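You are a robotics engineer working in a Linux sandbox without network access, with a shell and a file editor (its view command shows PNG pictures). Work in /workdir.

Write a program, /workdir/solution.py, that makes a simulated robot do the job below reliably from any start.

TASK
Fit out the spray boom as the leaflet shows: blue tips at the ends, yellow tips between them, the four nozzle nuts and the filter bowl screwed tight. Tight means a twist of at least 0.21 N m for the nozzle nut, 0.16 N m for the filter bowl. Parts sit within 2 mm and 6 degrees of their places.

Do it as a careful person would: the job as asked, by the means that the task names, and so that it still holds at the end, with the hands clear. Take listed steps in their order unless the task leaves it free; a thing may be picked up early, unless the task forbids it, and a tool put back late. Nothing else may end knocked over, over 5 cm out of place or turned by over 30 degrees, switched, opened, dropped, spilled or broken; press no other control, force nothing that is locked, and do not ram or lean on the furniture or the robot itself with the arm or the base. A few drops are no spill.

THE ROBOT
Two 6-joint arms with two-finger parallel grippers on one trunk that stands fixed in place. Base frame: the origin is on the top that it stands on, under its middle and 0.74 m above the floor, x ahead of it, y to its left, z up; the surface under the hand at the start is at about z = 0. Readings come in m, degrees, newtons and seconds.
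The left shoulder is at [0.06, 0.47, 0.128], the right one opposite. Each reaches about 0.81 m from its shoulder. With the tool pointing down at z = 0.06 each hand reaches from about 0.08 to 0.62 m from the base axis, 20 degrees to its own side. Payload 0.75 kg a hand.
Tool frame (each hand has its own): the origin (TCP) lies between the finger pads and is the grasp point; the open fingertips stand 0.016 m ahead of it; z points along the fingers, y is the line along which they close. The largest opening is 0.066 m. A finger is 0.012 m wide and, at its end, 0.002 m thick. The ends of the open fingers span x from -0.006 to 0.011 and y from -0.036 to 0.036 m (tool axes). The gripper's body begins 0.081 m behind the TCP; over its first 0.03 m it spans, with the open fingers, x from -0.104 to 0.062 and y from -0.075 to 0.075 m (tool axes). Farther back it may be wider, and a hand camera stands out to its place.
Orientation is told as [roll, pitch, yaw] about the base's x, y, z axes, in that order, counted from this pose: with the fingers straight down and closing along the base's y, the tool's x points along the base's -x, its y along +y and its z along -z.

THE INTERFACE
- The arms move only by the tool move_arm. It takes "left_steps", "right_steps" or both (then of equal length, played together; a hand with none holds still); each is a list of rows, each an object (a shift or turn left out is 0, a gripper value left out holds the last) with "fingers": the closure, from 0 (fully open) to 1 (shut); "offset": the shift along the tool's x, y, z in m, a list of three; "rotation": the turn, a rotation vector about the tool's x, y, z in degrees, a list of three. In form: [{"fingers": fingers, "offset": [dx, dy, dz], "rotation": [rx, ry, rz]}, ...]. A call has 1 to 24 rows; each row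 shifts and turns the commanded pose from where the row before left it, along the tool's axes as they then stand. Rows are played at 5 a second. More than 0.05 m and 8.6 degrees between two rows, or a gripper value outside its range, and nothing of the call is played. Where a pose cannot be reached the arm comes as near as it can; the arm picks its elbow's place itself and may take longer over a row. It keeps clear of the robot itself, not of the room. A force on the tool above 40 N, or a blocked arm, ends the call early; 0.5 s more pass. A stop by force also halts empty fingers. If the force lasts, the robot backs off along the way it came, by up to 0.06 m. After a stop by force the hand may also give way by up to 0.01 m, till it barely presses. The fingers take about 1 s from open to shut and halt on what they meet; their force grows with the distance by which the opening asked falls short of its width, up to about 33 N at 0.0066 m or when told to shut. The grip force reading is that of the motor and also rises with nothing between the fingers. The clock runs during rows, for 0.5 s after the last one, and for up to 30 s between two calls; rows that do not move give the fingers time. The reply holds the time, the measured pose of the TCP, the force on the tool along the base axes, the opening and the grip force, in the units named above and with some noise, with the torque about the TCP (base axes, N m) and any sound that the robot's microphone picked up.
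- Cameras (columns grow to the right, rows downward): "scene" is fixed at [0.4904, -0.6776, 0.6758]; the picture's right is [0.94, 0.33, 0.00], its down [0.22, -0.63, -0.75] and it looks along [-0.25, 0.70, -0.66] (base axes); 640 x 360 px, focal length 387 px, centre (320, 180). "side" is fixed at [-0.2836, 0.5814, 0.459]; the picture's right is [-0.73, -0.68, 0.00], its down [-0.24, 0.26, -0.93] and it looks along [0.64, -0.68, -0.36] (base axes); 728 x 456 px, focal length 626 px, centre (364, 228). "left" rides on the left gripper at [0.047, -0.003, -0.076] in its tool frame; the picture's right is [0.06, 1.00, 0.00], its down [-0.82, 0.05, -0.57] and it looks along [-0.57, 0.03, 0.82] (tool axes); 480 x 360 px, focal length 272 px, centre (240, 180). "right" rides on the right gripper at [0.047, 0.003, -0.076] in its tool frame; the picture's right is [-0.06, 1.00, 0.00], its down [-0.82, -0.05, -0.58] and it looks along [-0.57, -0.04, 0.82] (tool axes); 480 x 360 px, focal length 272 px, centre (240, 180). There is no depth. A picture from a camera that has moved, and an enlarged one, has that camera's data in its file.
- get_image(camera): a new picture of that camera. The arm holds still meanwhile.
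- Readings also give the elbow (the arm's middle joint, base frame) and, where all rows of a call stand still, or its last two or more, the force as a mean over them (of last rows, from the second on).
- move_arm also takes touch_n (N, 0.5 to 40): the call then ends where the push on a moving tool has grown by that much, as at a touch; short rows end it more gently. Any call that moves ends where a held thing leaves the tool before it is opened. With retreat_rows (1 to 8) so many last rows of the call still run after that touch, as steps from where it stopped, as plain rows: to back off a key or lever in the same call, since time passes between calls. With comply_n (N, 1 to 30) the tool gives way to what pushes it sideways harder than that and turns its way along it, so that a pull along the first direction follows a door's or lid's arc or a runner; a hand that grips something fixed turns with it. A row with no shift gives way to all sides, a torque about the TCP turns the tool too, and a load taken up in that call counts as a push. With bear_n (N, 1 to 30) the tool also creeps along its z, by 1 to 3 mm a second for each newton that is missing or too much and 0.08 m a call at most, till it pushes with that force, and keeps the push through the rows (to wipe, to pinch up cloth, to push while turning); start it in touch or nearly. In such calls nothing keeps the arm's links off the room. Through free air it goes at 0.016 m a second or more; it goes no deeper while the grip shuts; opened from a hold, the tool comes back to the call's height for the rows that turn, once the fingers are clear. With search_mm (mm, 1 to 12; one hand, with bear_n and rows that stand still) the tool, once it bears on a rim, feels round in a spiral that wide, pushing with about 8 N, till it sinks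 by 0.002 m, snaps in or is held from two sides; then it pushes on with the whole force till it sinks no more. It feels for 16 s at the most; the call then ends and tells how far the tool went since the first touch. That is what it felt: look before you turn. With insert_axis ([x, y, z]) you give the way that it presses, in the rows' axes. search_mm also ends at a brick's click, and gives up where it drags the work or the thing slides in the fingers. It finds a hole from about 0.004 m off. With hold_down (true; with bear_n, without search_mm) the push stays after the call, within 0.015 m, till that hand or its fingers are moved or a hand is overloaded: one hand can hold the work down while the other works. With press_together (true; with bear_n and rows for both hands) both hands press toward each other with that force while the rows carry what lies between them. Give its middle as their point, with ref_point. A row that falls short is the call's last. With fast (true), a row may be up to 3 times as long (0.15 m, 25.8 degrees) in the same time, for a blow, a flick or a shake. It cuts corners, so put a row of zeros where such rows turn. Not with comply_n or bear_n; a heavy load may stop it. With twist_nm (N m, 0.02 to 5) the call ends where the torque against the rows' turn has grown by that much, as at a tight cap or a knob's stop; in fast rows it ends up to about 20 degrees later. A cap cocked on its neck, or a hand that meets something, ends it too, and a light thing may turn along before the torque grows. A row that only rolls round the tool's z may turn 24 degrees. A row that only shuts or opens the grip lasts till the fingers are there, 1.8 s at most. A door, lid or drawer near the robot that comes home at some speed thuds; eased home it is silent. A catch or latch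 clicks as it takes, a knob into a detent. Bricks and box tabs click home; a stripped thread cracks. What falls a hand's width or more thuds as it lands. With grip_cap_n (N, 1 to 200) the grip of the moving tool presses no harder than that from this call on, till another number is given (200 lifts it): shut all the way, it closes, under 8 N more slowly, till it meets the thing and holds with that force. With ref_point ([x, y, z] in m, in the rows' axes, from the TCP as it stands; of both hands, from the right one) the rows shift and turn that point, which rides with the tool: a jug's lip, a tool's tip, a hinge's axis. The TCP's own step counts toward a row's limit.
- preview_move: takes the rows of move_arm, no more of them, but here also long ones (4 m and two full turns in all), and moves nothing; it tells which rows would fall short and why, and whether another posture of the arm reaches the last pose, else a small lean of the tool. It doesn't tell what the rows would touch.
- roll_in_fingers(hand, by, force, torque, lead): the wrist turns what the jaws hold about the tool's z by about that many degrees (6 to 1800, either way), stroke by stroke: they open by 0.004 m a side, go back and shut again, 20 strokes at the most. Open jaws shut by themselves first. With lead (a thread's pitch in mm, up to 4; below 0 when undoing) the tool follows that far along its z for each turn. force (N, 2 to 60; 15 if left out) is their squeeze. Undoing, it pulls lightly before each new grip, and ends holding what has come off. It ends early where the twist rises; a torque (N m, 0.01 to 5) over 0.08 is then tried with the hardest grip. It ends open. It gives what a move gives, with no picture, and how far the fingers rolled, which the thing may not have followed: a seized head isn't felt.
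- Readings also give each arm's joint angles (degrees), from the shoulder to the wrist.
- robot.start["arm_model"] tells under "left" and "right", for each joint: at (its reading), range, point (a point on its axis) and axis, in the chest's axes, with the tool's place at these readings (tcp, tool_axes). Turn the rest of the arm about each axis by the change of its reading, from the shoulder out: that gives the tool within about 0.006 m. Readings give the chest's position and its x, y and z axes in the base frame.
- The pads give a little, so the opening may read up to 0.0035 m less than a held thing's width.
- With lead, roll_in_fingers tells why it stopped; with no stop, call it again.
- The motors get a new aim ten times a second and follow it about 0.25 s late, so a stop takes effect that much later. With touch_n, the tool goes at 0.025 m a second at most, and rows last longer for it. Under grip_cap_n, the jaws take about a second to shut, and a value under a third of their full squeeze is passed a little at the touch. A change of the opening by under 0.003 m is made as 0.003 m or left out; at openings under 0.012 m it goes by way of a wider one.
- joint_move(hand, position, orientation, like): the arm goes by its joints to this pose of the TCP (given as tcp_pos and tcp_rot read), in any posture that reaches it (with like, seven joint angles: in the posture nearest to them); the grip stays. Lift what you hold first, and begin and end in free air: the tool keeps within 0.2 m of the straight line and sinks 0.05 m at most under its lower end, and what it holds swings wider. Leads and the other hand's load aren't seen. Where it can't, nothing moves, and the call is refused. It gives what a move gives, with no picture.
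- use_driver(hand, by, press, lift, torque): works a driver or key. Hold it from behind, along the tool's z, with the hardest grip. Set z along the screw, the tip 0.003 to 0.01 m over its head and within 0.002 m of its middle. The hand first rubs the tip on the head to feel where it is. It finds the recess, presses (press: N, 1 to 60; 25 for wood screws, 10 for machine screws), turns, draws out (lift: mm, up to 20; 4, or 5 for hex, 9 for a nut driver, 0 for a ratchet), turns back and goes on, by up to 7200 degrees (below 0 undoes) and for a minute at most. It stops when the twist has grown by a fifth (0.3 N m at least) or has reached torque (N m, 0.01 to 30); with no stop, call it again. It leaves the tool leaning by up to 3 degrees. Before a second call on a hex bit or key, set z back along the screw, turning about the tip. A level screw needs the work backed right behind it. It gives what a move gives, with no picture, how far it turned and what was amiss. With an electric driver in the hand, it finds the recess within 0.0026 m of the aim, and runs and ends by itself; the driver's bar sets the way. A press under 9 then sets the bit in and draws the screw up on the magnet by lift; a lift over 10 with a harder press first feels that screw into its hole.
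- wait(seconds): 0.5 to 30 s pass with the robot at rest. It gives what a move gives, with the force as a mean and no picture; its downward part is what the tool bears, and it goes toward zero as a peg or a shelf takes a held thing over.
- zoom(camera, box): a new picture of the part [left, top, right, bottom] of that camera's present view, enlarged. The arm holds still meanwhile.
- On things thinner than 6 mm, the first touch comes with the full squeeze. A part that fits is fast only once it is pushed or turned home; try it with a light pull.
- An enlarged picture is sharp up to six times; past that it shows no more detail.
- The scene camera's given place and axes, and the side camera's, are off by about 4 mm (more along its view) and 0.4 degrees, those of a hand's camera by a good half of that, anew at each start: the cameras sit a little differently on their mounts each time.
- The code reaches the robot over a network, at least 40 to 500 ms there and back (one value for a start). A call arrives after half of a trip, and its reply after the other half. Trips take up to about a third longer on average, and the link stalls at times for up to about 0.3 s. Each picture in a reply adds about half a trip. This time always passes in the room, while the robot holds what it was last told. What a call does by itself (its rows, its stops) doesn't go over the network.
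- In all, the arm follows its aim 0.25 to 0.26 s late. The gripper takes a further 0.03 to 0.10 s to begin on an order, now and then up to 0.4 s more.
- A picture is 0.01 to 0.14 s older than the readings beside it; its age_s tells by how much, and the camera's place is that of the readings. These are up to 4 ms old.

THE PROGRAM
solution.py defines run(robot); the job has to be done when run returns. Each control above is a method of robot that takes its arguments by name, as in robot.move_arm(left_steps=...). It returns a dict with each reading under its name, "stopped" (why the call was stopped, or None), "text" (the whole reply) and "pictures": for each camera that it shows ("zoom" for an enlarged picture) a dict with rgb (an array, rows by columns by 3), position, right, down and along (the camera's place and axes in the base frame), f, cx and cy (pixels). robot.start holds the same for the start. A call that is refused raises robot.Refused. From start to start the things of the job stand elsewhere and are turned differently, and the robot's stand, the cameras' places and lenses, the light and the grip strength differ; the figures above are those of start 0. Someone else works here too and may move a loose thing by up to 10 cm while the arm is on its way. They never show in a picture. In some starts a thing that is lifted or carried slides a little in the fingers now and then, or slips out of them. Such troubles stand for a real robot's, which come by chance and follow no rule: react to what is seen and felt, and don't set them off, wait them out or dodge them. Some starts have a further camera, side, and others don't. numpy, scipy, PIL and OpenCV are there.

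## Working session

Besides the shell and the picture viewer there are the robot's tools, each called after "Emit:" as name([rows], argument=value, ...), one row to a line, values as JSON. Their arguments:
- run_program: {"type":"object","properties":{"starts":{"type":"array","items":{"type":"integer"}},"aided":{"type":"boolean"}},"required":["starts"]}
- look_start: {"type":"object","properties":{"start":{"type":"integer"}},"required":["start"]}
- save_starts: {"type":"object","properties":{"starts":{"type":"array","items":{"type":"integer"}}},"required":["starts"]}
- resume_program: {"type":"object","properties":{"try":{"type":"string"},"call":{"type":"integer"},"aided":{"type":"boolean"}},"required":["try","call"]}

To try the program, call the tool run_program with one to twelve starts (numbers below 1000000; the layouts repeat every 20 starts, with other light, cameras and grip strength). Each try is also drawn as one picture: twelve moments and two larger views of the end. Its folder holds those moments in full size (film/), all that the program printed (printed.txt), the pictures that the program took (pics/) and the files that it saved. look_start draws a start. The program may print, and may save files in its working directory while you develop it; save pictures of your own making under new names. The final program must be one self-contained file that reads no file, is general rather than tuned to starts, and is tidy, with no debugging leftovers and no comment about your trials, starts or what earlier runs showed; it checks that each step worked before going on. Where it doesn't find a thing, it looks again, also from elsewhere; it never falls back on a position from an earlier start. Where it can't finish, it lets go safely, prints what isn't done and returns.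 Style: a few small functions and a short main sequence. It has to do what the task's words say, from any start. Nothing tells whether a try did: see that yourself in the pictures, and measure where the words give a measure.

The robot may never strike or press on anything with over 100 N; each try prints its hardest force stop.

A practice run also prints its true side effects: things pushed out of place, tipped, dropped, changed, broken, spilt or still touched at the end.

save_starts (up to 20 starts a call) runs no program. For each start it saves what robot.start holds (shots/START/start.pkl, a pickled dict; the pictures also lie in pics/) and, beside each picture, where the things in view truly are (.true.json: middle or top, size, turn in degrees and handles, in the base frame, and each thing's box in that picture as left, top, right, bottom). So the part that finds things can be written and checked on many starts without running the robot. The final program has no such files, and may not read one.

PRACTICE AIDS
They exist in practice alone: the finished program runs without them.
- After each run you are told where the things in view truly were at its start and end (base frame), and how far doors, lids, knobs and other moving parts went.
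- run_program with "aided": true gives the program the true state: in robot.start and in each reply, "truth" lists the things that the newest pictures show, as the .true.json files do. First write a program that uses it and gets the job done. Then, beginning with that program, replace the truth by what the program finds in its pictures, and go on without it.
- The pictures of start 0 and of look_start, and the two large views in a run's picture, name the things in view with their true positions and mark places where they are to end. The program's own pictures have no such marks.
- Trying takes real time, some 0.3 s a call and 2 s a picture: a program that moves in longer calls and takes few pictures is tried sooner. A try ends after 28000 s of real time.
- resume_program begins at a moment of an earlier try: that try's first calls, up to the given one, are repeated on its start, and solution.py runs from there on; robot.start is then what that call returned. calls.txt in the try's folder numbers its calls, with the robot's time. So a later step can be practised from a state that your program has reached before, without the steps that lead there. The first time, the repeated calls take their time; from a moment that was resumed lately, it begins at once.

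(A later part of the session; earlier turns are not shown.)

Emit:
run_program(starts=[240,242,243,247,248,250,253,255,256,257,258,259], aided=true)

```text
start 240: the program ran to its end; ended at 2785 s after 1957 calls; force stops 0; side effects: none; picture: runs/032_start240/film.png
truly, at the start (base frame, m): tip strainer middle [0.521, 0.175, 0.015], turned 32.0 degrees; blue spray tip middle [0.323, -0.364, 0.016], turned -79.0 degrees; tip strainer middle [0.351, 0.1, 0.015], turned -24.0 degrees; yellow spray tip middle [0.304, -0.27, 0.016], turned -78.0 degrees; tip strainer middle [0.437, 0.041, 0.015], turned 9.0 degrees; yellow spray tip middle [0.357, -0.308, 0.016], turned -76.0 degrees; tip strainer middle [0.381, 0.142, 0.015], turned 130.0 degrees; blue spray tip middle [0.347, -0.261, 0.016], turned -81.0 degrees; line filter middle [0.31, -0.039, 0.021], turned -129.0 degrees; nozzle nut middle [0.303, 0.307, 0.01], turned -105.0 degrees; nozzle nut middle [0.449, 0.163, 0.01], turned -73.0 degrees; nozzle nut middle [0.396, 0.094, 0.01], turned -81.0 degrees; nozzle nut middle [0.394, 0.034, 0.01], turned -85.0 degrees; filter bowl middle [0.413, -0.074, 0.018], turned 156.0 degrees; spray boom middle [0.22, -0.05, 0.039], turned -90.0 degrees; leaflet middle [0.575, -0.111, 0.133], turned -86.0 degrees
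truly, at the end (base frame, m): tip strainer middle [0.205, 0.009, 0.058], turned -72.0 degrees; blue spray tip middle [0.204, -0.23, 0.078], turned -83.0 degrees; tip strainer middle [0.205, -0.23, 0.058], turned -53.0 degrees; yellow spray tip middle [0.205, 0.01, 0.078], turned -81.0 degrees; tip strainer middle [0.205, -0.11, 0.058], turned 23.0 degrees; yellow spray tip middle [0.205, -0.11, 0.078], turned -87.0 degrees; tip strainer middle [0.205, 0.129, 0.058], turned 151.0 degrees; blue spray tip middle [0.205, 0.129, 0.078], turned -53.0 degrees; line filter middle [0.204, -0.05, 0.065], turned -128.0 degrees; nozzle nut middle [0.205, -0.23, 0.069], turned -135.0 degrees; nozzle nut middle [0.205, 0.01, 0.069], turned -109.0 degrees; nozzle nut middle [0.205, -0.11, 0.069], turned -74.0 degrees; nozzle nut middle [0.205, 0.13, 0.069], turned -115.0 degrees; filter bowl middle [0.205, -0.05, 0.065], turned -2.0 degrees; red spray tip middle [0.366, -0.356, 0.016], turned -78.0 degrees; red spray tip middle [0.313, -0.318, 0.016], turned -77.0 degrees
Setback: the nut does not go into its place
The boom is fitted out.

start 242: the program ran to its end; ended at 4225 s after 2525 calls; force stops 1, the hardest at 40 N; side effects: none; picture: runs/032_start242/film.png
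truly, at the start (base frame, m): tip strainer middle [0.228, -0.073, 0.015], turned -14.0 degrees; blue spray tip middle [0.193, -0.322, 0.016], turned -90.0 degrees; tip strainer middle [0.249, 0.353, 0.015], turned 64.0 degrees; yellow spray tip middle [0.192, -0.226, 0.016], turned -90.0 degrees; tip strainer middle [0.35, 0.004, 0.015], turned -31.0 degrees; yellow spray tip middle [0.236, -0.274, 0.016], turned -88.0 degrees; tip strainer middle [0.275, -0.048, 0.015], turned 8.0 degrees; blue spray tip middle [0.236, -0.226, 0.016], turned -92.0 degrees; line filter middle [0.234, -0.009, 0.021], turned -66.0 degrees; nozzle nut middle [0.303, 0.274, 0.01], turned -15.0 degrees; nozzle nut middle [0.282, 0.143, 0.01], turned 41.0 degrees; nozzle nut middle [0.295, 0.091, 0.01], turned -90.0 degrees; nozzle nut middle [0.343, -0.047, 0.01], turned -1.0 degrees; filter bowl middle [0.295, -0.125, 0.018], turned 142.0 degrees; red spray tip middle [0.237, -0.322, 0.016], turned -90.0 degrees; leaflet middle [0.486, -0.034, 0.133], turned -88.0 degrees
truly, at the end (base frame, m): tip strainer middle [0.105, 0.009, 0.058], turned 71.0 degrees; blue spray tip middle [0.105, 0.129, 0.078], turned 160.0 degrees; tip strainer middle [0.105, 0.129, 0.058], turned 64.0 degrees; yellow spray tip middle [0.105, 0.009, 0.078], turned -90.0 degrees; tip strainer middle [0.105, -0.11, 0.058], turned 152.0 degrees; yellow spray tip middle [0.105, -0.11, 0.078], turned -83.0 degrees; tip strainer middle [0.105, -0.23, 0.058], turned 29.0 degrees; blue spray tip middle [0.105, -0.23, 0.078], turned -95.0 degrees; line filter middle [0.105, -0.05, 0.065], turned 77.0 degrees; nozzle nut middle [0.105, 0.01, 0.069], turned -82.0 degrees; nozzle nut middle [0.105, 0.13, 0.069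], turned 77.0 degrees; nozzle nut middle [0.105, -0.11, 0.069], turned -73.0 degrees; nozzle nut middle [0.105, -0.23, 0.069], turned 176.0 degrees; filter bowl middle [0.105, -0.05, 0.065], turned -96.0 degrees; red spray tip middle [0.236, -0.322, 0.016], turned -90.0 degrees; screw tin middle [0.413, 0.464, 0.032], turned -87.0 degrees
Setback: no loose strainer is in sight
Setback: the strainer is not in the fingers as it should be
Setback: no loose strainer is in sight
Setback: no loose strainer is in sight
Setback: no loose strainer is in sight
Setback: no loose strainer is in sight
Setback: the nut does not go into its place
Setback: the yellow tip has left its place
Setback: the right arm was stopped: stopped in row 6 (right hand): the force on the tool passed its limit at 40 N (the readings are from after the stop); the commanded pose is now the measured one
Setback: no loose bowl is in sight
Setback: no loose bowl is in sight
The boom is fitted out.

start 243: the program ran to its end; ended at 2267 s after 1773 calls; force stops 0; side effects: none; picture: runs/032_start243/film.png
truly, at the start (base frame, m): tip strainer middle [0.386, -0.001, 0.015], turned 147.0 degrees; blue spray tip middle [0.263, -0.311, 0.016], turned -103.0 degrees; tip strainer middle [0.274, -0.013, 0.015], turned -164.0 degrees; yellow spray tip middle [0.283, -0.218, 0.016], turned -102.0 degrees; tip strainer middle [0.375, -0.062, 0.015], turned -115.0 degrees; yellow spray tip middle [0.316, -0.274, 0.016], turned -100.0 degrees; tip strainer middle [0.159, 0.328, 0.015], turned 148.0 degrees; blue spray tip middle [0.326, -0.227, 0.016], turned -105.0 degrees; line filter middle [0.227, 0.007, 0.021], turned -103.0 degrees; nozzle nut middle [0.385, 0.259, 0.01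], turned -37.0 degrees; nozzle nut middle [0.341, 0.173, 0.01], turned -75.0 degrees; nozzle nut middle [0.385, 0.11, 0.01], turned -86.0 degrees; nozzle nut middle [0.329, 0.006, 0.01], turned -79.0 degrees; filter bowl middle [0.317, -0.07, 0.018], turned -98.0 degrees; leaflet middle [0.526, -0.039, 0.133], turned -90.0 degrees; strainer board middle [0.26, 0.14, 0.007], turned -90.0 degrees
truly, at the end (base frame, m): tip strainer middle [0.155, 0.129, 0.058], turned 71.0 degrees; blue spray tip middle [0.154, -0.23, 0.078], turned -99.0 degrees; tip strainer middle [0.155, -0.23, 0.058], turned -165.0 degrees; yellow spray tip middle [0.154, -0.11, 0.078], turned -104.0 degrees; tip strainer middle [0.155, -0.11, 0.058], turned -115.0 degrees; yellow spray tip middle [0.155, 0.01, 0.078], turned -107.0 degrees; tip strainer middle [0.155, 0.01, 0.058], turned -162.0 degrees; blue spray tip middle [0.155, 0.129, 0.078], turned -126.0 degrees; line filter middle [0.155, -0.051, 0.065], turned -104.0 degrees; nozzle nut middle [0.155, 0.13, 0.069], turned -29.0 degrees; nozzle nut middle [0.155, 0.01, 0.069], turned -94.0 degrees; nozzle nut middle [0.155, -0.11, 0.069], turned -142.0 degrees; nozzle nut middle [0.155, -0.23, 0.069], turned -151.0 degrees; filter bowl middle [0.155, -0.05, 0.065], turned -44.0 degrees; red spray tip middle [0.306, -0.321, 0.016], turned -102.0 degrees; red spray tip middle [0.273, -0.264, 0.016], turned -102.0 degrees
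The boom is fitted out.

start 247: the program ran to its end; ended at 2254 s after 1771 calls; force stops 0; side effects: none; picture: runs/032_start247/film.png
truly, at the start (base frame, m): tip strainer middle [0.32, -0.128, 0.015], turned -46.0 degrees; blue spray tip middle [0.318, -0.367, 0.016], turned -79.0 degrees; tip strainer middle [0.287, -0.176, 0.015], turned 55.0 degrees; yellow spray tip middle [0.299, -0.273, 0.016], turned -79.0 degrees; tip strainer middle [0.148, 0.203, 0.015], turned -116.0 degrees; yellow spray tip middle [0.352, -0.312, 0.016], turned -77.0 degrees; tip strainer middle [0.307, 0.257, 0.015], turned 50.0 degrees; blue spray tip middle [0.342, -0.265, 0.016], turned -81.0 degrees; line filter middle [0.234, -0.062, 0.021], turned -111.0 degrees; nozzle nut middle [0.44, 0.13, 0.01], turned 53.0 degrees; nozzle nut middle [0.335, 0.143, 0.01], turned -166.0 degrees; nozzle nut middle [0.349, 0.088, 0.01], turned -75.0 degrees; nozzle nut middle [0.32, -0.021, 0.01], turned -107.0 degrees; filter bowl middle [0.264, -0.118, 0.025], turned -59.0 degrees; leaflet middle [0.514, -0.222, 0.133], turned -88.0 degrees; red spray tip middle [0.309, -0.32, 0.016], turned -78.0 degrees
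truly, at the end (base frame, m): tip strainer middle [0.155, -0.28, 0.058], turned -47.0 degrees; blue spray tip middle [0.155, 0.08, 0.078], turned -81.0 degrees; tip strainer middle [0.155, -0.16, 0.058], turned 107.0 degrees; yellow spray tip middle [0.154, -0.16, 0.078], turned -80.0 degrees; tip strainer middle [0.155, 0.079, 0.058], turned -111.0 degrees; yellow spray tip middle [0.154, -0.04, 0.078], turned -73.0 degrees; tip strainer middle [0.155, -0.04, 0.058], turned -172.0 degrees; blue spray tip middle [0.154, -0.281, 0.078], turned -78.0 degrees; line filter middle [0.155, -0.101, 0.065], turned -110.0 degrees; nozzle nut middle [0.155, 0.08, 0.069], turned 43.0 degrees; nozzle nut middle [0.155, -0.16, 0.069], turned 138.0 degrees; nozzle nut middle [0.155, -0.04, 0.069], turned -116.0 degrees; nozzle nut middle [0.155, -0.28, 0.069], turned -110.0 degrees; filter bowl middle [0.155, -0.1, 0.065], turned -47.0 degrees; red spray tip middle [0.308, -0.32, 0.016], turned -78.0 degrees; red spray tip middle [0.361, -0.359, 0.016], turned -79.0 degrees
The boom is fitted out.

start 248: the program ran to its end; ended at 2062 s after 1702 calls; force stops 0; side effects: none; picture: runs/032_start248/film.png
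truly, at the start (base frame, m): tip strainer middle [0.212, 0.297, 0.015], turned 116.0 degrees; blue spray tip middle [0.307, -0.352, 0.016], turned -68.0 degrees; tip strainer middle [0.394, 0.253, 0.015], turned 97.0 degrees; yellow spray tip middle [0.271, -0.263, 0.016], turned -68.0 degrees; tip strainer middle [0.334, -0.142, 0.015], turned -105.0 degrees; yellow spray tip middle [0.329, -0.291, 0.016], turned -66.0 degrees; tip strainer middle [0.39, -0.115, 0.015], turned 127.0 degrees; blue spray tip middle [0.311, -0.246, 0.016], turned -70.0 degrees; line filter middle [0.272, -0.001, 0.021], turned 119.0 degrees; nozzle nut middle [0.427, 0.175, 0.01], turned -95.0 degrees; nozzle nut middle [0.36, 0.151, 0.01], turned -105.0 degrees; nozzle nut middle [0.343, 0.085, 0.01], turned -105.0 degrees; nozzle nut middle [0.308, -0.072, 0.01], turned -108.0 degrees; filter bowl middle [0.247, -0.064, 0.025], turned -73.0 degrees; strainer board middle [0.26, 0.14, 0.007], turned -90.0 degrees; leaflet middle [0.525, -0.108, 0.133], turned -90.0 degrees
truly, at the end (base frame, m): tip strainer middle [0.155, 0.13, 0.058], turned 132.0 degrees; blue spray tip middle [0.154, -0.229, 0.078], turned -72.0 degrees; tip strainer middle [0.155, 0.01, 0.058], turned 96.0 degrees; yellow spray tip middle [0.154, -0.11, 0.078], turned -57.0 degrees; tip strainer middle [0.155, -0.23, 0.058], turned -106.0 degrees; yellow spray tip middle [0.155, 0.01, 0.078], turned -70.0 degrees; tip strainer middle [0.154, -0.11, 0.058], turned -53.0 degrees; blue spray tip middle [0.155, 0.13, 0.078], turned -90.0 degrees; line filter middle [0.155, -0.05, 0.065], turned 120.0 degrees; nozzle nut middle [0.155, 0.01, 0.069], turned -156.0 degrees; nozzle nut middle [0.155, 0.13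, 0.069], turned -111.0 degrees; nozzle nut middle [0.155, -0.11, 0.069], turned -98.0 degrees; nozzle nut middle [0.155, -0.23, 0.069], turned -107.0 degrees; filter bowl middle [0.155, -0.05, 0.065], turned -67.0 degrees; red spray tip middle [0.347, -0.336, 0.016], turned -68.0 degrees; red spray tip middle [0.289, -0.308, 0.016], turned -68.0 degrees
The boom is fitted out.

start 250: the program ran to its end; ended at 2227 s after 1354 calls; force stops 0; side effects: none; picture: runs/032_start250/film.png
truly, at the start (base frame, m): tip strainer middle [0.282, -0.116, 0.015], turned -156.0 degrees; blue spray tip middle [0.295, -0.338, 0.016], turned -89.0 degrees; tip strainer middle [0.227, 0.303, 0.015], turned 163.0 degrees; yellow spray tip middle [0.293, -0.242, 0.016], turned -89.0 degrees; tip strainer middle [0.311, 0.064, 0.019], turned -10.0 degrees; yellow spray tip middle [0.338, -0.289, 0.016], turned -87.0 degrees; tip strainer middle [0.212, 0.182, 0.015], turned -5.0 degrees; blue spray tip middle [0.337, -0.241, 0.016], turned -91.0 degrees; line filter middle [0.344, -0.076, 0.021], turned 20.0 degrees; nozzle nut middle [0.5, 0.237, 0.01], turned -149.0 degrees; nozzle nut middle [0.433, 0.14, 0.01], turned -64.0 degrees; nozzle nut middle [0.392, 0.078, 0.01], turned -96.0 degrees; nozzle nut middle [0.418, 0.013, 0.01], turned -100.0 degrees; filter bowl middle [0.395, -0.121, 0.018], turned 92.0 degrees; strainer board middle [0.32, 0.135, 0.007], turned -97.0 degrees; spray boom middle [0.22, -0.05, 0.039], turned -90.0 degrees
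truly, at the end (base frame, m): tip strainer middle [0.206, -0.23, 0.058], turned -160.0 degrees; blue spray tip middle [0.205, -0.23, 0.079], turned -121.0 degrees; tip strainer middle [0.205, -0.11, 0.058], turned 83.0 degrees; yellow spray tip middle [0.205, 0.01, 0.079], turned -81.0 degrees; tip strainer middle [0.206, 0.13, 0.058], turned -13.0 degrees; yellow spray tip middle [0.206, -0.11, 0.079], turned -81.0 degrees; tip strainer middle [0.206, 0.009, 0.058], turned -68.0 degrees; blue spray tip middle [0.205, 0.129, 0.079], turned -102.0 degrees; line filter middle [0.344, -0.076, 0.021], turned 20.0 degrees; nozzle nut middle [0.354, 0.002, 0.01], turned -163.0 degrees; nozzle nut middle [0.296, -0.023, 0.01], turned -96.0 degrees; nozzle nut middle [0.392, 0.078, 0.01], turned -96.0 degrees; nozzle nut middle [0.418, 0.013, 0.01], turned -100.0 degrees; filter bowl middle [0.395, -0.121, 0.018], turned 92.0 degrees; spray boom middle [0.22, -0.05, 0.039], turned -90.0 degrees; strainer board middle [0.32, 0.135, 0.007], turned -97.0 degrees
Setback: no strainer is within reach
Setback: no loose strainer is in sight
Setback: no loose strainer is in sight
Setback: no loose strainer is in sight
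Setback: no loose strainer is in sight
Setback: no loose strainer is in sight
Setback: no loose strainer is in sight
Setback: no loose strainer is in sight
Setback: no loose strainer is in sight
Setback: no loose strainer is in sight
Setback: the nut does not go into its place
Setback: the nut does not go into its place
Not done: nut at -180 mm along the boom, nut at -60 mm along the boom, nut at 60 mm along the boom, nut at 180 mm along the boom, filter at 0 mm along the boom, bowl at 0 mm along the boom

start 253: the program ran to its end; ended at 2569 s after 1773 calls; force stops 0; side effects: none; picture: runs/032_start253/film.png
truly, at the start (base frame, m): tip strainer middle [0.292, 0.173, 0.015], turned 23.0 degrees; blue spray tip middle [0.215, -0.29, 0.016], turned -117.0 degrees; tip strainer middle [0.244, -0.047, 0.015], turned 138.0 degrees; yellow spray tip middle [0.259, -0.204, 0.016], turned -117.0 degrees; tip strainer middle [0.383, 0.236, 0.015], turned 23.0 degrees; yellow spray tip middle [0.276, -0.267, 0.016], turned -115.0 degrees; tip strainer middle [0.082, 0.22, 0.015], turned -100.0 degrees; blue spray tip middle [0.298, -0.224, 0.016], turned -119.0 degrees; line filter middle [0.226, -0.118, 0.021], turned -74.0 degrees; nozzle nut middle [0.253, 0.291, 0.01], turned -141.0 degrees; nozzle nut middle [0.35, 0.148, 0.01], turned -107.0 degrees; nozzle nut middle [0.354, 0.038, 0.01], turned -76.0 degrees; nozzle nut middle [0.284, 0.094, 0.01], turned -107.0 degrees; filter bowl middle [0.189, -0.065, 0.025], turned -108.0 degrees; leaflet middle [0.498, -0.048, 0.133], turned -89.0 degrees; spray boom middle [0.12, -0.05, 0.039], turned -90.0 degrees
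truly, at the end (base frame, m): tip strainer middle [0.105, 0.129, 0.058], turned 22.0 degrees; blue spray tip middle [0.104, 0.13, 0.078], turned -109.0 degrees; tip strainer middle [0.105, -0.23, 0.058], turned 117.0 degrees; yellow spray tip middle [0.105, 0.01, 0.078], turned -120.0 degrees; tip strainer middle [0.105, 0.009, 0.058], turned 7.0 degrees; yellow spray tip middle [0.104, -0.11, 0.078], turned -118.0 degrees; tip strainer middle [0.105, -0.11, 0.058], turned -106.0 degrees; blue spray tip middle [0.104, -0.23, 0.078], turned -124.0 degrees; line filter middle [0.105, -0.05, 0.065], turned -74.0 degrees; nozzle nut middle [0.105, 0.13, 0.069], turned -170.0 degrees; nozzle nut middle [0.105, -0.11, 0.069], turned 75.0 degrees; nozzle nut middle [0.105, 0.01, 0.069], turned 96.0 degrees; nozzle nut middle [0.105, -0.23, 0.069], turned -112.0 degrees; filter bowl middle [0.105, -0.05, 0.065], turned -101.0 degrees; red spray tip middle [0.254, -0.31, 0.016], turned -117.0 degrees; screw tin middle [0.413, 0.464, 0.032], turned -87.0 degrees
Setback: the right arm was stopped: stopped in row 1 (right hand): the held thing left the tool; the commanded pose is now the measured one
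The boom is fitted out.

start 255: the program ran to its end; ended at 2849 s after 1993 calls; force stops 0; side effects: none; picture: runs/032_start255/film.png
truly, at the start (base frame, m): tip strainer middle [0.41, -0.062, 0.015], turned 149.0 degrees; blue spray tip middle [0.371, -0.392, 0.016], turned -90.0 degrees; tip strainer middle [0.473, -0.17, 0.015], turned 22.0 degrees; yellow spray tip middle [0.37, -0.296, 0.016], turned -89.0 degrees; tip strainer middle [0.572, 0.134, 0.015], turned 81.0 degrees; yellow spray tip middle [0.415, -0.344, 0.016], turned -87.0 degrees; tip strainer middle [0.206, 0.149, 0.015], turned 51.0 degrees; blue spray tip middle [0.414, -0.296, 0.016], turned -92.0 degrees; line filter middle [0.337, -0.091, 0.021], turned -56.0 degrees; nozzle nut middle [0.336, 0.326, 0.01], turned 167.0 degrees; nozzle nut middle [0.492, 0.125, 0.01], turned 51.0 degrees; nozzle nut middle [0.437, 0.069, 0.01], turned -91.0 degrees; nozzle nut middle [0.461, -0.065, 0.01], turned -63.0 degrees; filter bowl middle [0.379, -0.181, 0.018], turned 19.0 degrees; spray boom middle [0.27, -0.1, 0.039], turned -90.0 degrees; strainer board middle [0.36, 0.09, 0.007], turned -90.0 degrees
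truly, at the end (base frame, m): tip strainer middle [0.255, -0.279, 0.058], turned 160.0 degrees; blue spray tip middle [0.254, 0.08, 0.078], turned -91.0 degrees; tip strainer middle [0.255, -0.159, 0.058], turned 19.0 degrees; yellow spray tip middle [0.255, -0.159, 0.078], turned -91.0 degrees; tip strainer middle [0.255, -0.039, 0.058], turned 67.0 degrees; yellow spray tip middle [0.255, -0.039, 0.078], turned -83.0 degrees; tip strainer middle [0.255, 0.08, 0.058], turned 66.0 degrees; blue spray tip middle [0.254, -0.279, 0.078], turned -102.0 degrees; line filter middle [0.255, -0.099, 0.065], turned -58.0 degrees; nozzle nut middle [0.255, 0.08, 0.069], turned 172.0 degrees; nozzle nut middle [0.255, -0.04, 0.069], turned 53.0 degrees; nozzle nut middle [0.255, -0.16, 0.069], turned -96.0 degrees; nozzle nut middle [0.255, -0.28, 0.069], turned -74.0 degrees; filter bowl middle [0.255, -0.1, 0.065], turned -144.0 degrees; red spray tip middle [0.371, -0.344, 0.016], turned -89.0 degrees; red spray tip middle [0.416, -0.391, 0.016], turned -89.0 degrees
Setback: the strainer is not on its place
Setback: the strainer does not go into its place
Setback: the strainer is not on its place
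Setback: no loose strainer is in sight
Setback: no loose blue tip is in sight
Setback: the right arm was stopped: stopped in row 1 (right hand): the held thing left the tool; the commanded pose is now the measured one
The boom is fitted out.

start 256: the program ran to its end; ended at 2008 s after 1740 calls; force stops 0; side effects: none; picture: runs/032_start256/film.png
truly, at the start (base frame, m): tip strainer middle [0.434, 0.377, 0.015], turned 85.0 degrees; blue spray tip middle [0.25, -0.19, 0.016], turned -112.0 degrees; tip strainer middle [0.064, 0.211, 0.015], turned 139.0 degrees; yellow spray tip middle [0.285, -0.1, 0.016], turned -111.0 degrees; tip strainer middle [0.333, 0.136, 0.015], turned -153.0 degrees; yellow spray tip middle [0.309, -0.161, 0.016], turned -110.0 degrees; tip strainer middle [0.332, 0.274, 0.015], turned -129.0 degrees; blue spray tip middle [0.326, -0.116, 0.016], turned -114.0 degrees; line filter middle [0.236, 0.048, 0.021], turned -120.0 degrees; nozzle nut middle [0.472, 0.248, 0.01], turned -132.0 degrees; nozzle nut middle [0.385, 0.306, 0.01], turned 56.0 degrees; nozzle nut middle [0.339, 0.198, 0.01], turned 127.0 degrees; nozzle nut middle [0.256, -0.029, 0.01], turned -171.0 degrees; filter bowl middle [0.356, 0.037, 0.025], turned -76.0 degrees; strainer board middle [0.26, 0.24, 0.007], turned -90.0 degrees; red spray tip middle [0.291, -0.206, 0.016], turned -112.0 degrees
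truly, at the end (base frame, m): blue spray tip middle [0.154, -0.129, 0.078], turned -114.0 degrees; tip strainer middle [0.155, -0.009, 0.058], turned 137.0 degrees; yellow spray tip middle [0.155, 0.11, 0.078], turned -117.0 degrees; tip strainer middle [0.155, 0.23, 0.058], turned -154.0 degrees; yellow spray tip middle [0.155, -0.009, 0.078], turned -103.0 degrees; blue spray tip middle [0.155, 0.23, 0.078], turned -110.0 degrees; line filter middle [0.155, 0.05, 0.065], turned -121.0 degrees; nozzle nut middle [0.155, -0.01, 0.069], turned -152.0 degrees; nozzle nut middle [0.155, 0.11, 0.069], turned 23.0 degrees; nozzle nut middle [0.155, 0.23, 0.069], turned 103.0 degrees; nozzle nut middle [0.155, -0.13, 0.069], turned -132.0 degrees; filter bowl middle [0.155, 0.05, 0.065], turned -73.0 degrees; strainer board middle [0.26, 0.24, 0.007], turned -90.0 degrees; red spray tip middle [0.291, -0.207, 0.016], turned -112.0 degrees; screw tin middle [0.463, 0.564, 0.032], turned -87.0 degrees; spray boom bench stock tray middle [0.5, 0.56, 0.023], turned -91.0 degrees
The boom is fitted out.

start 257: the program ran to its end; ended at 2633 s after 1648 calls; force stops 0; side effects: none; picture: runs/032_start257/film.png
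truly, at the start (base frame, m): tip strainer middle [0.345, 0.276, 0.015], turned 68.0 degrees; blue spray tip middle [0.339, -0.353, 0.016], turned -68.0 degrees; tip strainer middle [0.081, 0.097, 0.015], turned 130.0 degrees; yellow spray tip middle [0.303, -0.264, 0.016], turned -67.0 degrees; tip strainer middle [0.396, -0.181, 0.015], turned 29.0 degrees; yellow spray tip middle [0.362, -0.292, 0.016], turned -66.0 degrees; tip strainer middle [0.228, 0.015, 0.015], turned 26.0 degrees; blue spray tip middle [0.343, -0.248, 0.016], turned -70.0 degrees; line filter middle [0.315, -0.04, 0.021], turned 172.0 degrees; nozzle nut middle [0.345, 0.183, 0.01], turned 115.0 degrees; nozzle nut middle [0.396, 0.098, 0.01], turned -50.0 degrees; nozzle nut middle [0.401, -0.015, 0.01], turned -89.0 degrees; nozzle nut middle [0.251, -0.106, 0.01], turned -69.0 degrees; filter bowl middle [0.36, -0.121, 0.018], turned 131.0 degrees; strainer board middle [0.261, 0.106, 0.007], turned -89.0 degrees; spray boom middle [0.17, -0.1, 0.039], turned -90.0 degrees
truly, at the end (base frame, m): tip strainer middle [0.155, 0.079, 0.058], turned 52.0 degrees; blue spray tip middle [0.154, -0.281, 0.078], turned -70.0 degrees; tip strainer middle [0.155, -0.04, 0.058], turned 83.0 degrees; yellow spray tip middle [0.155, -0.04, 0.078], turned -65.0 degrees; tip strainer middle [0.155, -0.16, 0.058], turned 89.0 degrees; yellow spray tip middle [0.155, -0.16, 0.078], turned -60.0 degrees; blue spray tip middle [0.155, 0.08, 0.078], turned -73.0 degrees; line filter middle [0.155, -0.1, 0.065], turned 172.0 degrees; nozzle nut middle [0.155, 0.08, 0.069], turned 103.0 degrees; nozzle nut middle [0.155, -0.04, 0.069], turned 115.0 degrees; nozzle nut middle [0.155, -0.16, 0.069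], turned 59.0 degrees; nozzle nut middle [0.155, -0.28, 0.069], turned -62.0 degrees; filter bowl middle [0.155, -0.1, 0.065], turned -27.0 degrees; red spray tip middle [0.321, -0.309, 0.016], turned -66.0 degrees; red spray tip middle [0.38, -0.336, 0.016], turned -67.0 degrees; tip board middle [0.341, -0.3, 0.005], turned -67.0 degrees
The boom is fitted out.

start 258: the program ran to its end; ended at 2239 s after 1804 calls; force stops 0; side effects: none; picture: runs/032_start258/film.png
truly, at the start (base frame, m): tip strainer middle [0.353, 0.072, 0.015], turned -15.0 degrees; blue spray tip middle [0.208, -0.314, 0.016], turned -85.0 degrees; tip strainer middle [0.054, 0.194, 0.015], turned -134.0 degrees; yellow spray tip middle [0.198, -0.218, 0.016], turned -84.0 degrees; tip strainer middle [0.302, 0.347, 0.015], turned 91.0 degrees; yellow spray tip middle [0.247, -0.262, 0.016], turned -82.0 degrees; tip strainer middle [0.345, -0.067, 0.015], turned -156.0 degrees; blue spray tip middle [0.242, -0.214, 0.016], turned -87.0 degrees; line filter middle [0.214, -0.014, 0.021], turned -106.0 degrees; nozzle nut middle [0.329, 0.229, 0.01], turned -18.0 degrees; nozzle nut middle [0.299, 0.178, 0.01], turned -80.0 degrees; nozzle nut middle [0.29, 0.108, 0.01], turned -95.0 degrees; nozzle nut middle [0.304, 0.018, 0.01], turned -108.0 degrees; filter bowl middle [0.248, -0.13, 0.018], turned -60.0 degrees; strainer board middle [0.21, 0.14, 0.007], turned -90.0 degrees; tip board middle [0.225, -0.264, 0.005], turned -84.0 degrees
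truly, at the end (base frame, m): tip strainer middle [0.105, -0.11, 0.058], turned -45.0 degrees; blue spray tip middle [0.104, 0.13, 0.078], turned -71.0 degrees; tip strainer middle [0.105, 0.129, 0.058], turned -118.0 degrees; yellow spray tip middle [0.104, -0.11, 0.078], turned -84.0 degrees; tip strainer middle [0.105, 0.009, 0.058], turned 83.0 degrees; yellow spray tip middle [0.104, 0.01, 0.078], turned -84.0 degrees; tip strainer middle [0.104, -0.23, 0.058], turned -81.0 degrees; blue spray tip middle [0.104, -0.23, 0.078], turned -90.0 degrees; line filter middle [0.105, -0.05, 0.065], turned -106.0 degrees; nozzle nut middle [0.105, 0.01, 0.069], turned -68.0 degrees; nozzle nut middle [0.105, 0.13, 0.069], turned -58.0 degrees; nozzle nut middle [0.105, -0.11, 0.069], turned -136.0 degrees; nozzle nut middle [0.105, -0.23, 0.069], turned -119.0 degrees; filter bowl middle [0.105, -0.05, 0.065], turned 156.0 degrees; red spray tip middle [0.251, -0.309, 0.016], turned -84.0 degrees; screw tin middle [0.413, 0.464, 0.032], turned -87.0 degrees
Setback: no loose strainer is in sight
The boom is fitted out.

start 259: the program ran to its end; ended at 2753 s after 1751 calls; force stops 0; side effects: none; picture: runs/032_start259/film.png
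truly, at the start (base frame, m): tip strainer middle [0.366, 0.334, 0.015], turned 10.0 degrees; blue spray tip middle [0.307, -0.281, 0.016], turned -65.0 degrees; tip strainer middle [0.245, 0.015, 0.015], turned 116.0 degrees; yellow spray tip middle [0.267, -0.194, 0.016], turned -65.0 degrees; tip strainer middle [0.251, -0.105, 0.015], turned -47.0 degrees; yellow spray tip middle [0.327, -0.219, 0.016], turned -63.0 degrees; tip strainer middle [0.067, 0.243, 0.015], turned -121.0 degrees; blue spray tip middle [0.307, -0.176, 0.016], turned -68.0 degrees; line filter middle [0.297, 0.042, 0.021], turned -89.0 degrees; nozzle nut middle [0.443, 0.237, 0.01], turned -27.0 degrees; nozzle nut middle [0.348, 0.235, 0.01], turned -136.0 degrees; nozzle nut middle [0.329, 0.148, 0.01], turned -94.0 degrees; nozzle nut middle [0.338, 0.092, 0.01], turned -87.0 degrees; filter bowl middle [0.304, -0.06, 0.018], turned -179.0 degrees; red spray tip middle [0.347, -0.263, 0.016], turned -65.0 degrees; screw tin middle [0.463, 0.514, 0.032], turned -87.0 degrees
truly, at the end (base frame, m): tip strainer middle [0.155, 0.179, 0.058], turned 24.0 degrees; blue spray tip middle [0.155, -0.18, 0.078], turned -69.0 degrees; tip strainer middle [0.155, -0.18, 0.058], turned 159.0 degrees; yellow spray tip middle [0.154, 0.06, 0.078], turned -22.0 degrees; tip strainer middle [0.154, 0.06, 0.058], turned 80.0 degrees; yellow spray tip middle [0.155, -0.06, 0.078], turned -68.0 degrees; tip strainer middle [0.155, -0.061, 0.058], turned -122.0 degrees; blue spray tip middle [0.155, 0.18, 0.078], turned -55.0 degrees; line filter middle [0.155, 0.0, 0.065], turned -90.0 degrees; nozzle nut middle [0.155, 0.06, 0.069], turned -125.0 degrees; nozzle nut middle [0.155, -0.18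, 0.069], turned -130.0 degrees; nozzle nut middle [0.155, 0.18, 0.069], turned -66.0 degrees; nozzle nut middle [0.155, -0.06, 0.069], turned -93.0 degrees; filter bowl middle [0.155, 0.0, 0.065], turned 134.0 degrees; red spray tip middle [0.347, -0.262, 0.016], turned -65.0 degrees; red spray tip middle [0.287, -0.237, 0.016], turned -65.0 degrees
The boom is fitted out.
```

```bash
cd /workdir && ls runs | tail -3 && grep -n ">>>\|=====\|survey" runs/032_start250/log.txt | cut -c1-110 | head -14; n=$(grep -n -m1 ">>>" runs/032_start250/log.txt | cut -d: -f1); sed -n "$((n-16)),$((n+14))p" runs/032_start250/log.txt | cut -c1-250
```

```text
032_start257
032_start258
032_start259
25:[42] survey 17 blue tip 293,-346 0.88; blue tip 333,-248 0.87; bowl 398,-110 0.92 t92; filter 337,-87 0.75;
26:[42] ===== put strainer -180 clock 89.1
39:[77] ===== secure strainer -180 clock 146.9
47:[111] ===== put strainer 180 clock 175.8
64:[164] ===== secure strainer 180 clock 246.8
72:[199] ===== put strainer -60 clock 278.2
74:[203] >>> Setback: no strainer is within reach
75:[226] survey 15 blue tip 304,-340 0.87; blue tip 343,-243 0.86; bowl 400,-106 0.93 t92; filter 340,-80 0.70
76:[226] ===== put strainer -60 clock 333.5
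100:[332] ===== secure strainer -60 clock 512.8
108:[364] ===== put strainer 60 clock 542.1
110:[368] >>> Setback: no loose strainer is in sight
111:[392] survey 13 blue tip 297,-344 0.90; blue tip 332,-244 0.89; bowl 394,-113 0.94 t92; filter 342,-75 0.7
112:[392] ===== put strainer 60 clock 603.5
[144]    fit localise [ 2.5 -2.1  2.1] [1.1 0.8 0.7] 0.67 105 d19
[150]    sink 83.6->77.5 (to 77.0) off [0.3 0.9] F -0.8->4.6 lim 6 bend 3.9 steps 5 -0/-1/3
[152]    hold [-0.5 -1.3 32.8] axis [-0.3  2.6] refit [ 0.3 -0.3 -0.6] [0.1 0.4] 0.76/86 0.82/93 w16.6 d20 est [201.1 128.   77.6] 0.2 truth [204. 130.] foot 80 tilt 0
[152]    fit localise [ 0.3  0.2 -0.2] [-0.1  0.6 -0.1] 0.74 149 d21 d22
[152]    offset [ 0.3  0.7 77.8] tilt 0.8
[162]    sink 77.8->63.3 (to 56.0) off [1.  0.9] F 4.6->13.0 lim 8 bend 9.3 steps 10 0/-1/3
[164] ===== secure strainer 180 clock 246.8
[166]    fit localise [-2.5 -0.5  0.8] [ 0.3 -1.4  0.7] 0.70 87 d23
[167]    fit localise [-0.1 -0.3  0. ] [ 0.1 -0.1 -0. ] 0.70 120 d24 d25
[167]   height strainer [ 1.8  1.2 64.8] 0.84 share 0.71 True d26 truth [205. 130.] foot 65 tilt 3
[193]    sink 101.0->71.0 (to 65.0) off [-0.3 -1.8] F -0.9->29.4 lim 25 bend 18.0 steps 24 0/-0/-0
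[198]    fit localise [-0.5 -0.5 -0. ] [ 0.2 -0.1  0.1] 0.73 85 d27
[199]    fit localise [ 0.2 -0.   0.2] [ 0.1 -0.  -0.1] 0.71 117 d28 d29
[199]   height strainer [ 1.8  0.4 42.6] 0.81 share 0.79 True d30 truth [205. 130.] foot 43 tilt 0
[199] ===== put strainer -60 clock 278.2
[199]  plan strainer left 3.0 [209.3 180.4  26.2] tilt 0 merit 0.76 60/0/0 put [275.  -0.   0.] 15/0/0
[203] >>> Setback: no strainer is within reach
[226] survey 15 blue tip 304,-340 0.87; blue tip 343,-243 0.86; bowl 400,-106 0.93 t92; filter 340,-80 0.70; nut 424,18 0.92; nut 489,228 0.78; nut 390,73 0.76; nut 426,134 0.75; red tip 302,-293 0.80; red tip 345,-329 0.50; strainer 209,177 0.76; st
[226] ===== put strainer -60 clock 333.5
[230]    fit localise [ 4.8 -1.  -0.5] [ 0.7 -0.3  1.1] 0.69 226 d31
[231]    fit localise [ 0. -0.  0.] [ 0.  0. -0.] 0.64 293 d32 d33
[231]   height strainer [ 0.2 -0.1 43. ] 0.22 share 0.34 False d34 truth [ 205. -230.] foot 43 tilt 1
[231]  plan strainer left 3.0 [209.3 177.2  24.9] tilt 0 merit 0.76 60/0/0 put [300.  -0.   0.] 0/0/0
[237]  plan strainer left 8.5 [148.5 299.2   9.9] tilt 85 merit 0.73 16/35/-0 put [325. -25.   0.] -90/-50/-0
[239]  plan strainer left 8.1 [147.5 302.6   9.3] tilt 85 merit 0.80 18/35/0 put [325. -25.   0.] -90/-50/-0
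[244]    fit pick [ 1.4  1.6 -6.4] [0.  0.  0.3] 0.73 82 d35 [124.3 296.1   0.6] truth [140. 302.] foot -5 tilt 86
[246]    fit pick [-0.1  0.3 -0.3] [ 0.   0.  -0.4] 0.72 84 d36 [124.2 296.5   0.3] truth [140. 302.] foot -5 tilt 86
[259]    sink 18.0->12.5 (to 10.8) off [-0.6  0.2] F 6.0->12.4 lim 6 bend 1.0 steps 12 18/35/-0
[263]    hold [18.6  1.3 26.2] axis [-41.2  -2.7] refit [ 0.5 -0.4 -1.6] [ 2.2 -2.3] 0.27/25 0.91/85 w16.6 d37 est [128.3 296.6  33.6] 81.0 truth [144. 301.] foot 26 tilt 85
[283]    sink 13.3->-3.4 (to -12.0) off [-0.6 -2.2] F 3.5->11.6 lim 5 bend 11.3 steps 14 -86/-47/-4
[286]  plan strainer right 0.2 [325. -25.  26.] tilt 0 merit 1.00 0/0/0
```

```bash
cd /workdir && for s in 250 240 242; do echo "--- $s"; grep -B26 -m1 "nut does not go" runs/032_start$s/log.txt | grep -v tipshare | cut -c1-175 | tail -17; done
```

```text
--- 250
[1097]    hold [ 0.5 -0.  21.8] axis [-3.2  0.1] refit [-0.2 -0.   1.2] [-2.8  0.5] 0.64/75 0.79/94 w27.8 d172 est [ 209.2 -232.7   95.6] 3.0 truth [ 206. -228.] foot 99 tilt 
[1097]    fit localise [ 0.1 -0.8 -0.3] [0.1 0.  0.1] 0.76 166 d173 d174
[1097]    offset [ 1.   0.8 95.9] tilt 3.0
[1111]    sink 95.9->72.2 (to 72.0) off [-0.  -0.2] F 5.4->4.9 lim 5 bend -0.6 steps 14 -0/-0/-0
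[1113]    hold [ 0.7 -0.1 20.8] axis [0.3 0.2] refit [ 0.1 -0.  -1. ] [3.5 0. ] 0.69/83 0.89/108 w27.8 d175 est [ 207.8 -233.    72.7] 0.8 truth [ 205. -229.] foot 75 tilt 1
[1113]    fit localise [-2.2 -0.4 -0.5] [-0.   0.1 -0.8] 0.77 82 d176 d177
[1113]    offset [ 1.9  0.1 73.1] tilt 0.8
[1115]    fit localise [2.3 1.  1.1] [-0.1 -0.2  0.7] 0.74 144 d178
[1119]    sink 102.0->97.3 (to 97.0) off [ 0.4 -0.7] F 6.3->4.3 lim 6 bend 0.4 steps 3 -0/1/-0
[1121]    hold [ 0.7 -0.1 20.8] axis [0.3 0.2] refit [-0.1  0.1  0.6] [-1.6 -0.2] 0.68/81 0.69/82 w27.8 d179 est [ 208.7 -233.7   96.5] 0.5 truth [ 206. -229.] foot 99 tilt 1
[1121]    fit localise [-0.1 -0.9 -0.8] [0.1 0.  0. ] 0.76 162 d180 d181
[1121]    offset [ 0.7 -0.1 97.4] tilt 0.6
[1136]    sink 97.4->72.3 (to 72.0) off [0.4 0.8] F 4.3->5.1 lim 5 bend 0.7 steps 15 -0/1/-1
[1138]    hold [ 0.7 -0.1 20.8] axis [0.3 0.2] refit [ 0.1 -0.  -0.2] [ 0.1 -0. ] 0.89/108 0.89/108 w27.8 d182 est [ 208.5 -231.6   72.3] 0.8 truth [ 206. -228.] foot 74 tilt 
[1138]    fit localise [-2.  -0.2 -0.1] [ 0.1  0.1 -0.8] 0.75 80 d183 d184
[1138]    offset [ 2.4  1.4 72.4] tilt 0.8
[1139] >>> Setback: the nut does not go into its place
--- 240
[844]    hold [-0.3  0.1 20. ] axis [-0.5  0.1] refit [-0.2  0.1  0.5] [-0.4 -0.7] 0.68/81 0.66/79 w27.8 d152 est [197.5 122.8  96.6] 0.0 truth [205. 128.] foot 97 tilt 1
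[844]    fit localise [-0.2 -0.   0.2] [0.3 0.2 0.2] 0.72 161 d153 d154
[844]    offset [ 0.1 -0.6 96.3] tilt 0.3
[856]    sink 96.3->72.5 (to 72.0) off [ 0.5 -0.4] F 5.0->5.5 lim 5 bend -0.2 steps 12 0/-1/-0
[858]    hold [-0.3  0.1 20. ] axis [-0.5  0.1] refit [-0.  -0.  -0.3] [ 1.1 -0.1] 0.82/99 0.89/109 w27.8 d155 est [198.3 122.8  72.3] 0.4 truth [205. 128.] foot 73 tilt 1
[858]    fit localise [-1.7  0.9  1. ] [-0.1  0.1  0.8] 0.73 80 d156 d157
[858]    offset [ 2.3 -1.4 71.3] tilt 0.4
[860]    fit localise [ 2.  -1.1 -1. ] [ 0.  -0.2 -0.8] 0.74 146 d158
[865]    sink 103.5->96.4 (to 97.0) off [-0.4 -0.1] F 2.3->5.7 lim 6 bend 0.9 steps 4 -0/-0/0
[867]    hold [-0.3  0.1 20. ] axis [-0.5  0.1] refit [-0.2  0.   0.5] [-0.3 -0.3] 0.67/80 0.69/83 w27.8 d159 est [197.2 123.3  95.9] 0.2 truth [205. 128.] foot 97 tilt 1
[867]    fit localise [-0.6  0.1  1.5] [0.3 0.1 0.2] 0.72 150 d160 d161
[867]    offset [ 0.2 -0.2 94.4] tilt 0.1
[879]    sink 94.4->71.0 (to 72.0) off [-0.4 -0.5] F 5.7->5.1 lim 5 bend 1.5 steps 12 0/-1/0
[881]    hold [-0.3  0.1 20. ] axis [-0.5  0.1] refit [-0.  -0.1 -0.3] [1.1 0. ] 0.89/110 0.90/110 w27.8 d162 est [197.4 122.8  70.7] 0.0 truth [204. 128.] foot 73 tilt 1
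[881]    fit localise [-1.6  0.8 -0.3] [-0.1  0.   0.6] 0.70 71 d163 d164
[881]    offset [ 1.3 -1.2 71. ] tilt 0.1
[882] >>> Setback: the nut does not go into its place
--- 242
[1070]    hold [-0.2  0.1 21.7] axis [-1.3 -0.1] refit [-0.1  0.   0.2] [-0.4 -0.3] 0.68/81 0.70/83 w27.4 d183 est [ 95.2 130.   95.7] 0.3 truth [105. 129.] foot 99 tilt 1
[1070]    fit localise [ 0.3  0.7 -0.7] [-0.2 -0.1 -0.1] 0.75 157 d184 d185
[1070]    offset [ 0.2  0.1 96.4] tilt 0.5
[1083]    sink 96.4->71.0 (to 72.0) off [0.1 0.6] F 5.1->3.7 lim 5 bend 0.8 steps 13 0/-1/1
[1085]    hold [-0.2  0.1 21.7] axis [-1.3 -0.1] refit [ 0.1  0.1 -0.6] [ 1.4 -0.2] 0.77/96 0.88/108 w27.4 d186 est [ 94.9 129.9  70.7] 1.0 truth [105. 130.] foot 73 tilt 1
[1085]    fit localise [-1.9  0.  -0.7] [0.  0.  0.7] 0.74 75 d187 d188
[1085]    offset [ 2.1  0.6 71.5] tilt 1.0
[1088]    fit localise [ 1.6 -0.4  1. ] [ 0.1 -0.2 -0.7] 0.72 150 d189
[1092]    sink 101.7->95.5 (to 97.0) off [0.2 0.6] F 4.8->5.4 lim 6 bend -0.2 steps 3 -0/-1/-0
[1094]    hold [-0.2  0.1 21.7] axis [-1.3 -0.1] refit [-0.1  0.   0.2] [-0.4 -0.2] 0.68/81 0.69/82 w27.4 d190 est [ 95.1 129.7  95.2] 0.1 truth [105. 130.] foot 98 tilt 1
[1094]    fit localise [-0.   0.1 -0.3] [-0.1 -0.1 -0. ] 0.75 155 d191 d192
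[1094]    offset [ 0.3  0.4 95.5] tilt 0.2
[1106]    sink 95.5->71.7 (to 72.0) off [-0.1  0.6] F 5.4->5.0 lim 5 bend 0.0 steps 12 -0/-1/-0
[1108]    hold [-0.2  0.1 21.7] axis [-1.3 -0.1] refit [ 0.1  0.  -0.5] [ 1.2 -0.1] 0.80/99 0.89/109 w27.4 d193 est [ 94.7 129.8  71.6] 0.2 truth [104. 129.] foot 74 tilt 1
[1108]    fit localise [-1.8  0.4 -0.3] [-0.1  0.   0.8] 0.76 78 d194 d195
[1108]    offset [ 1.8  0.1 71.9] tilt 0.2
[1109] >>> Setback: the nut does not go into its place
```

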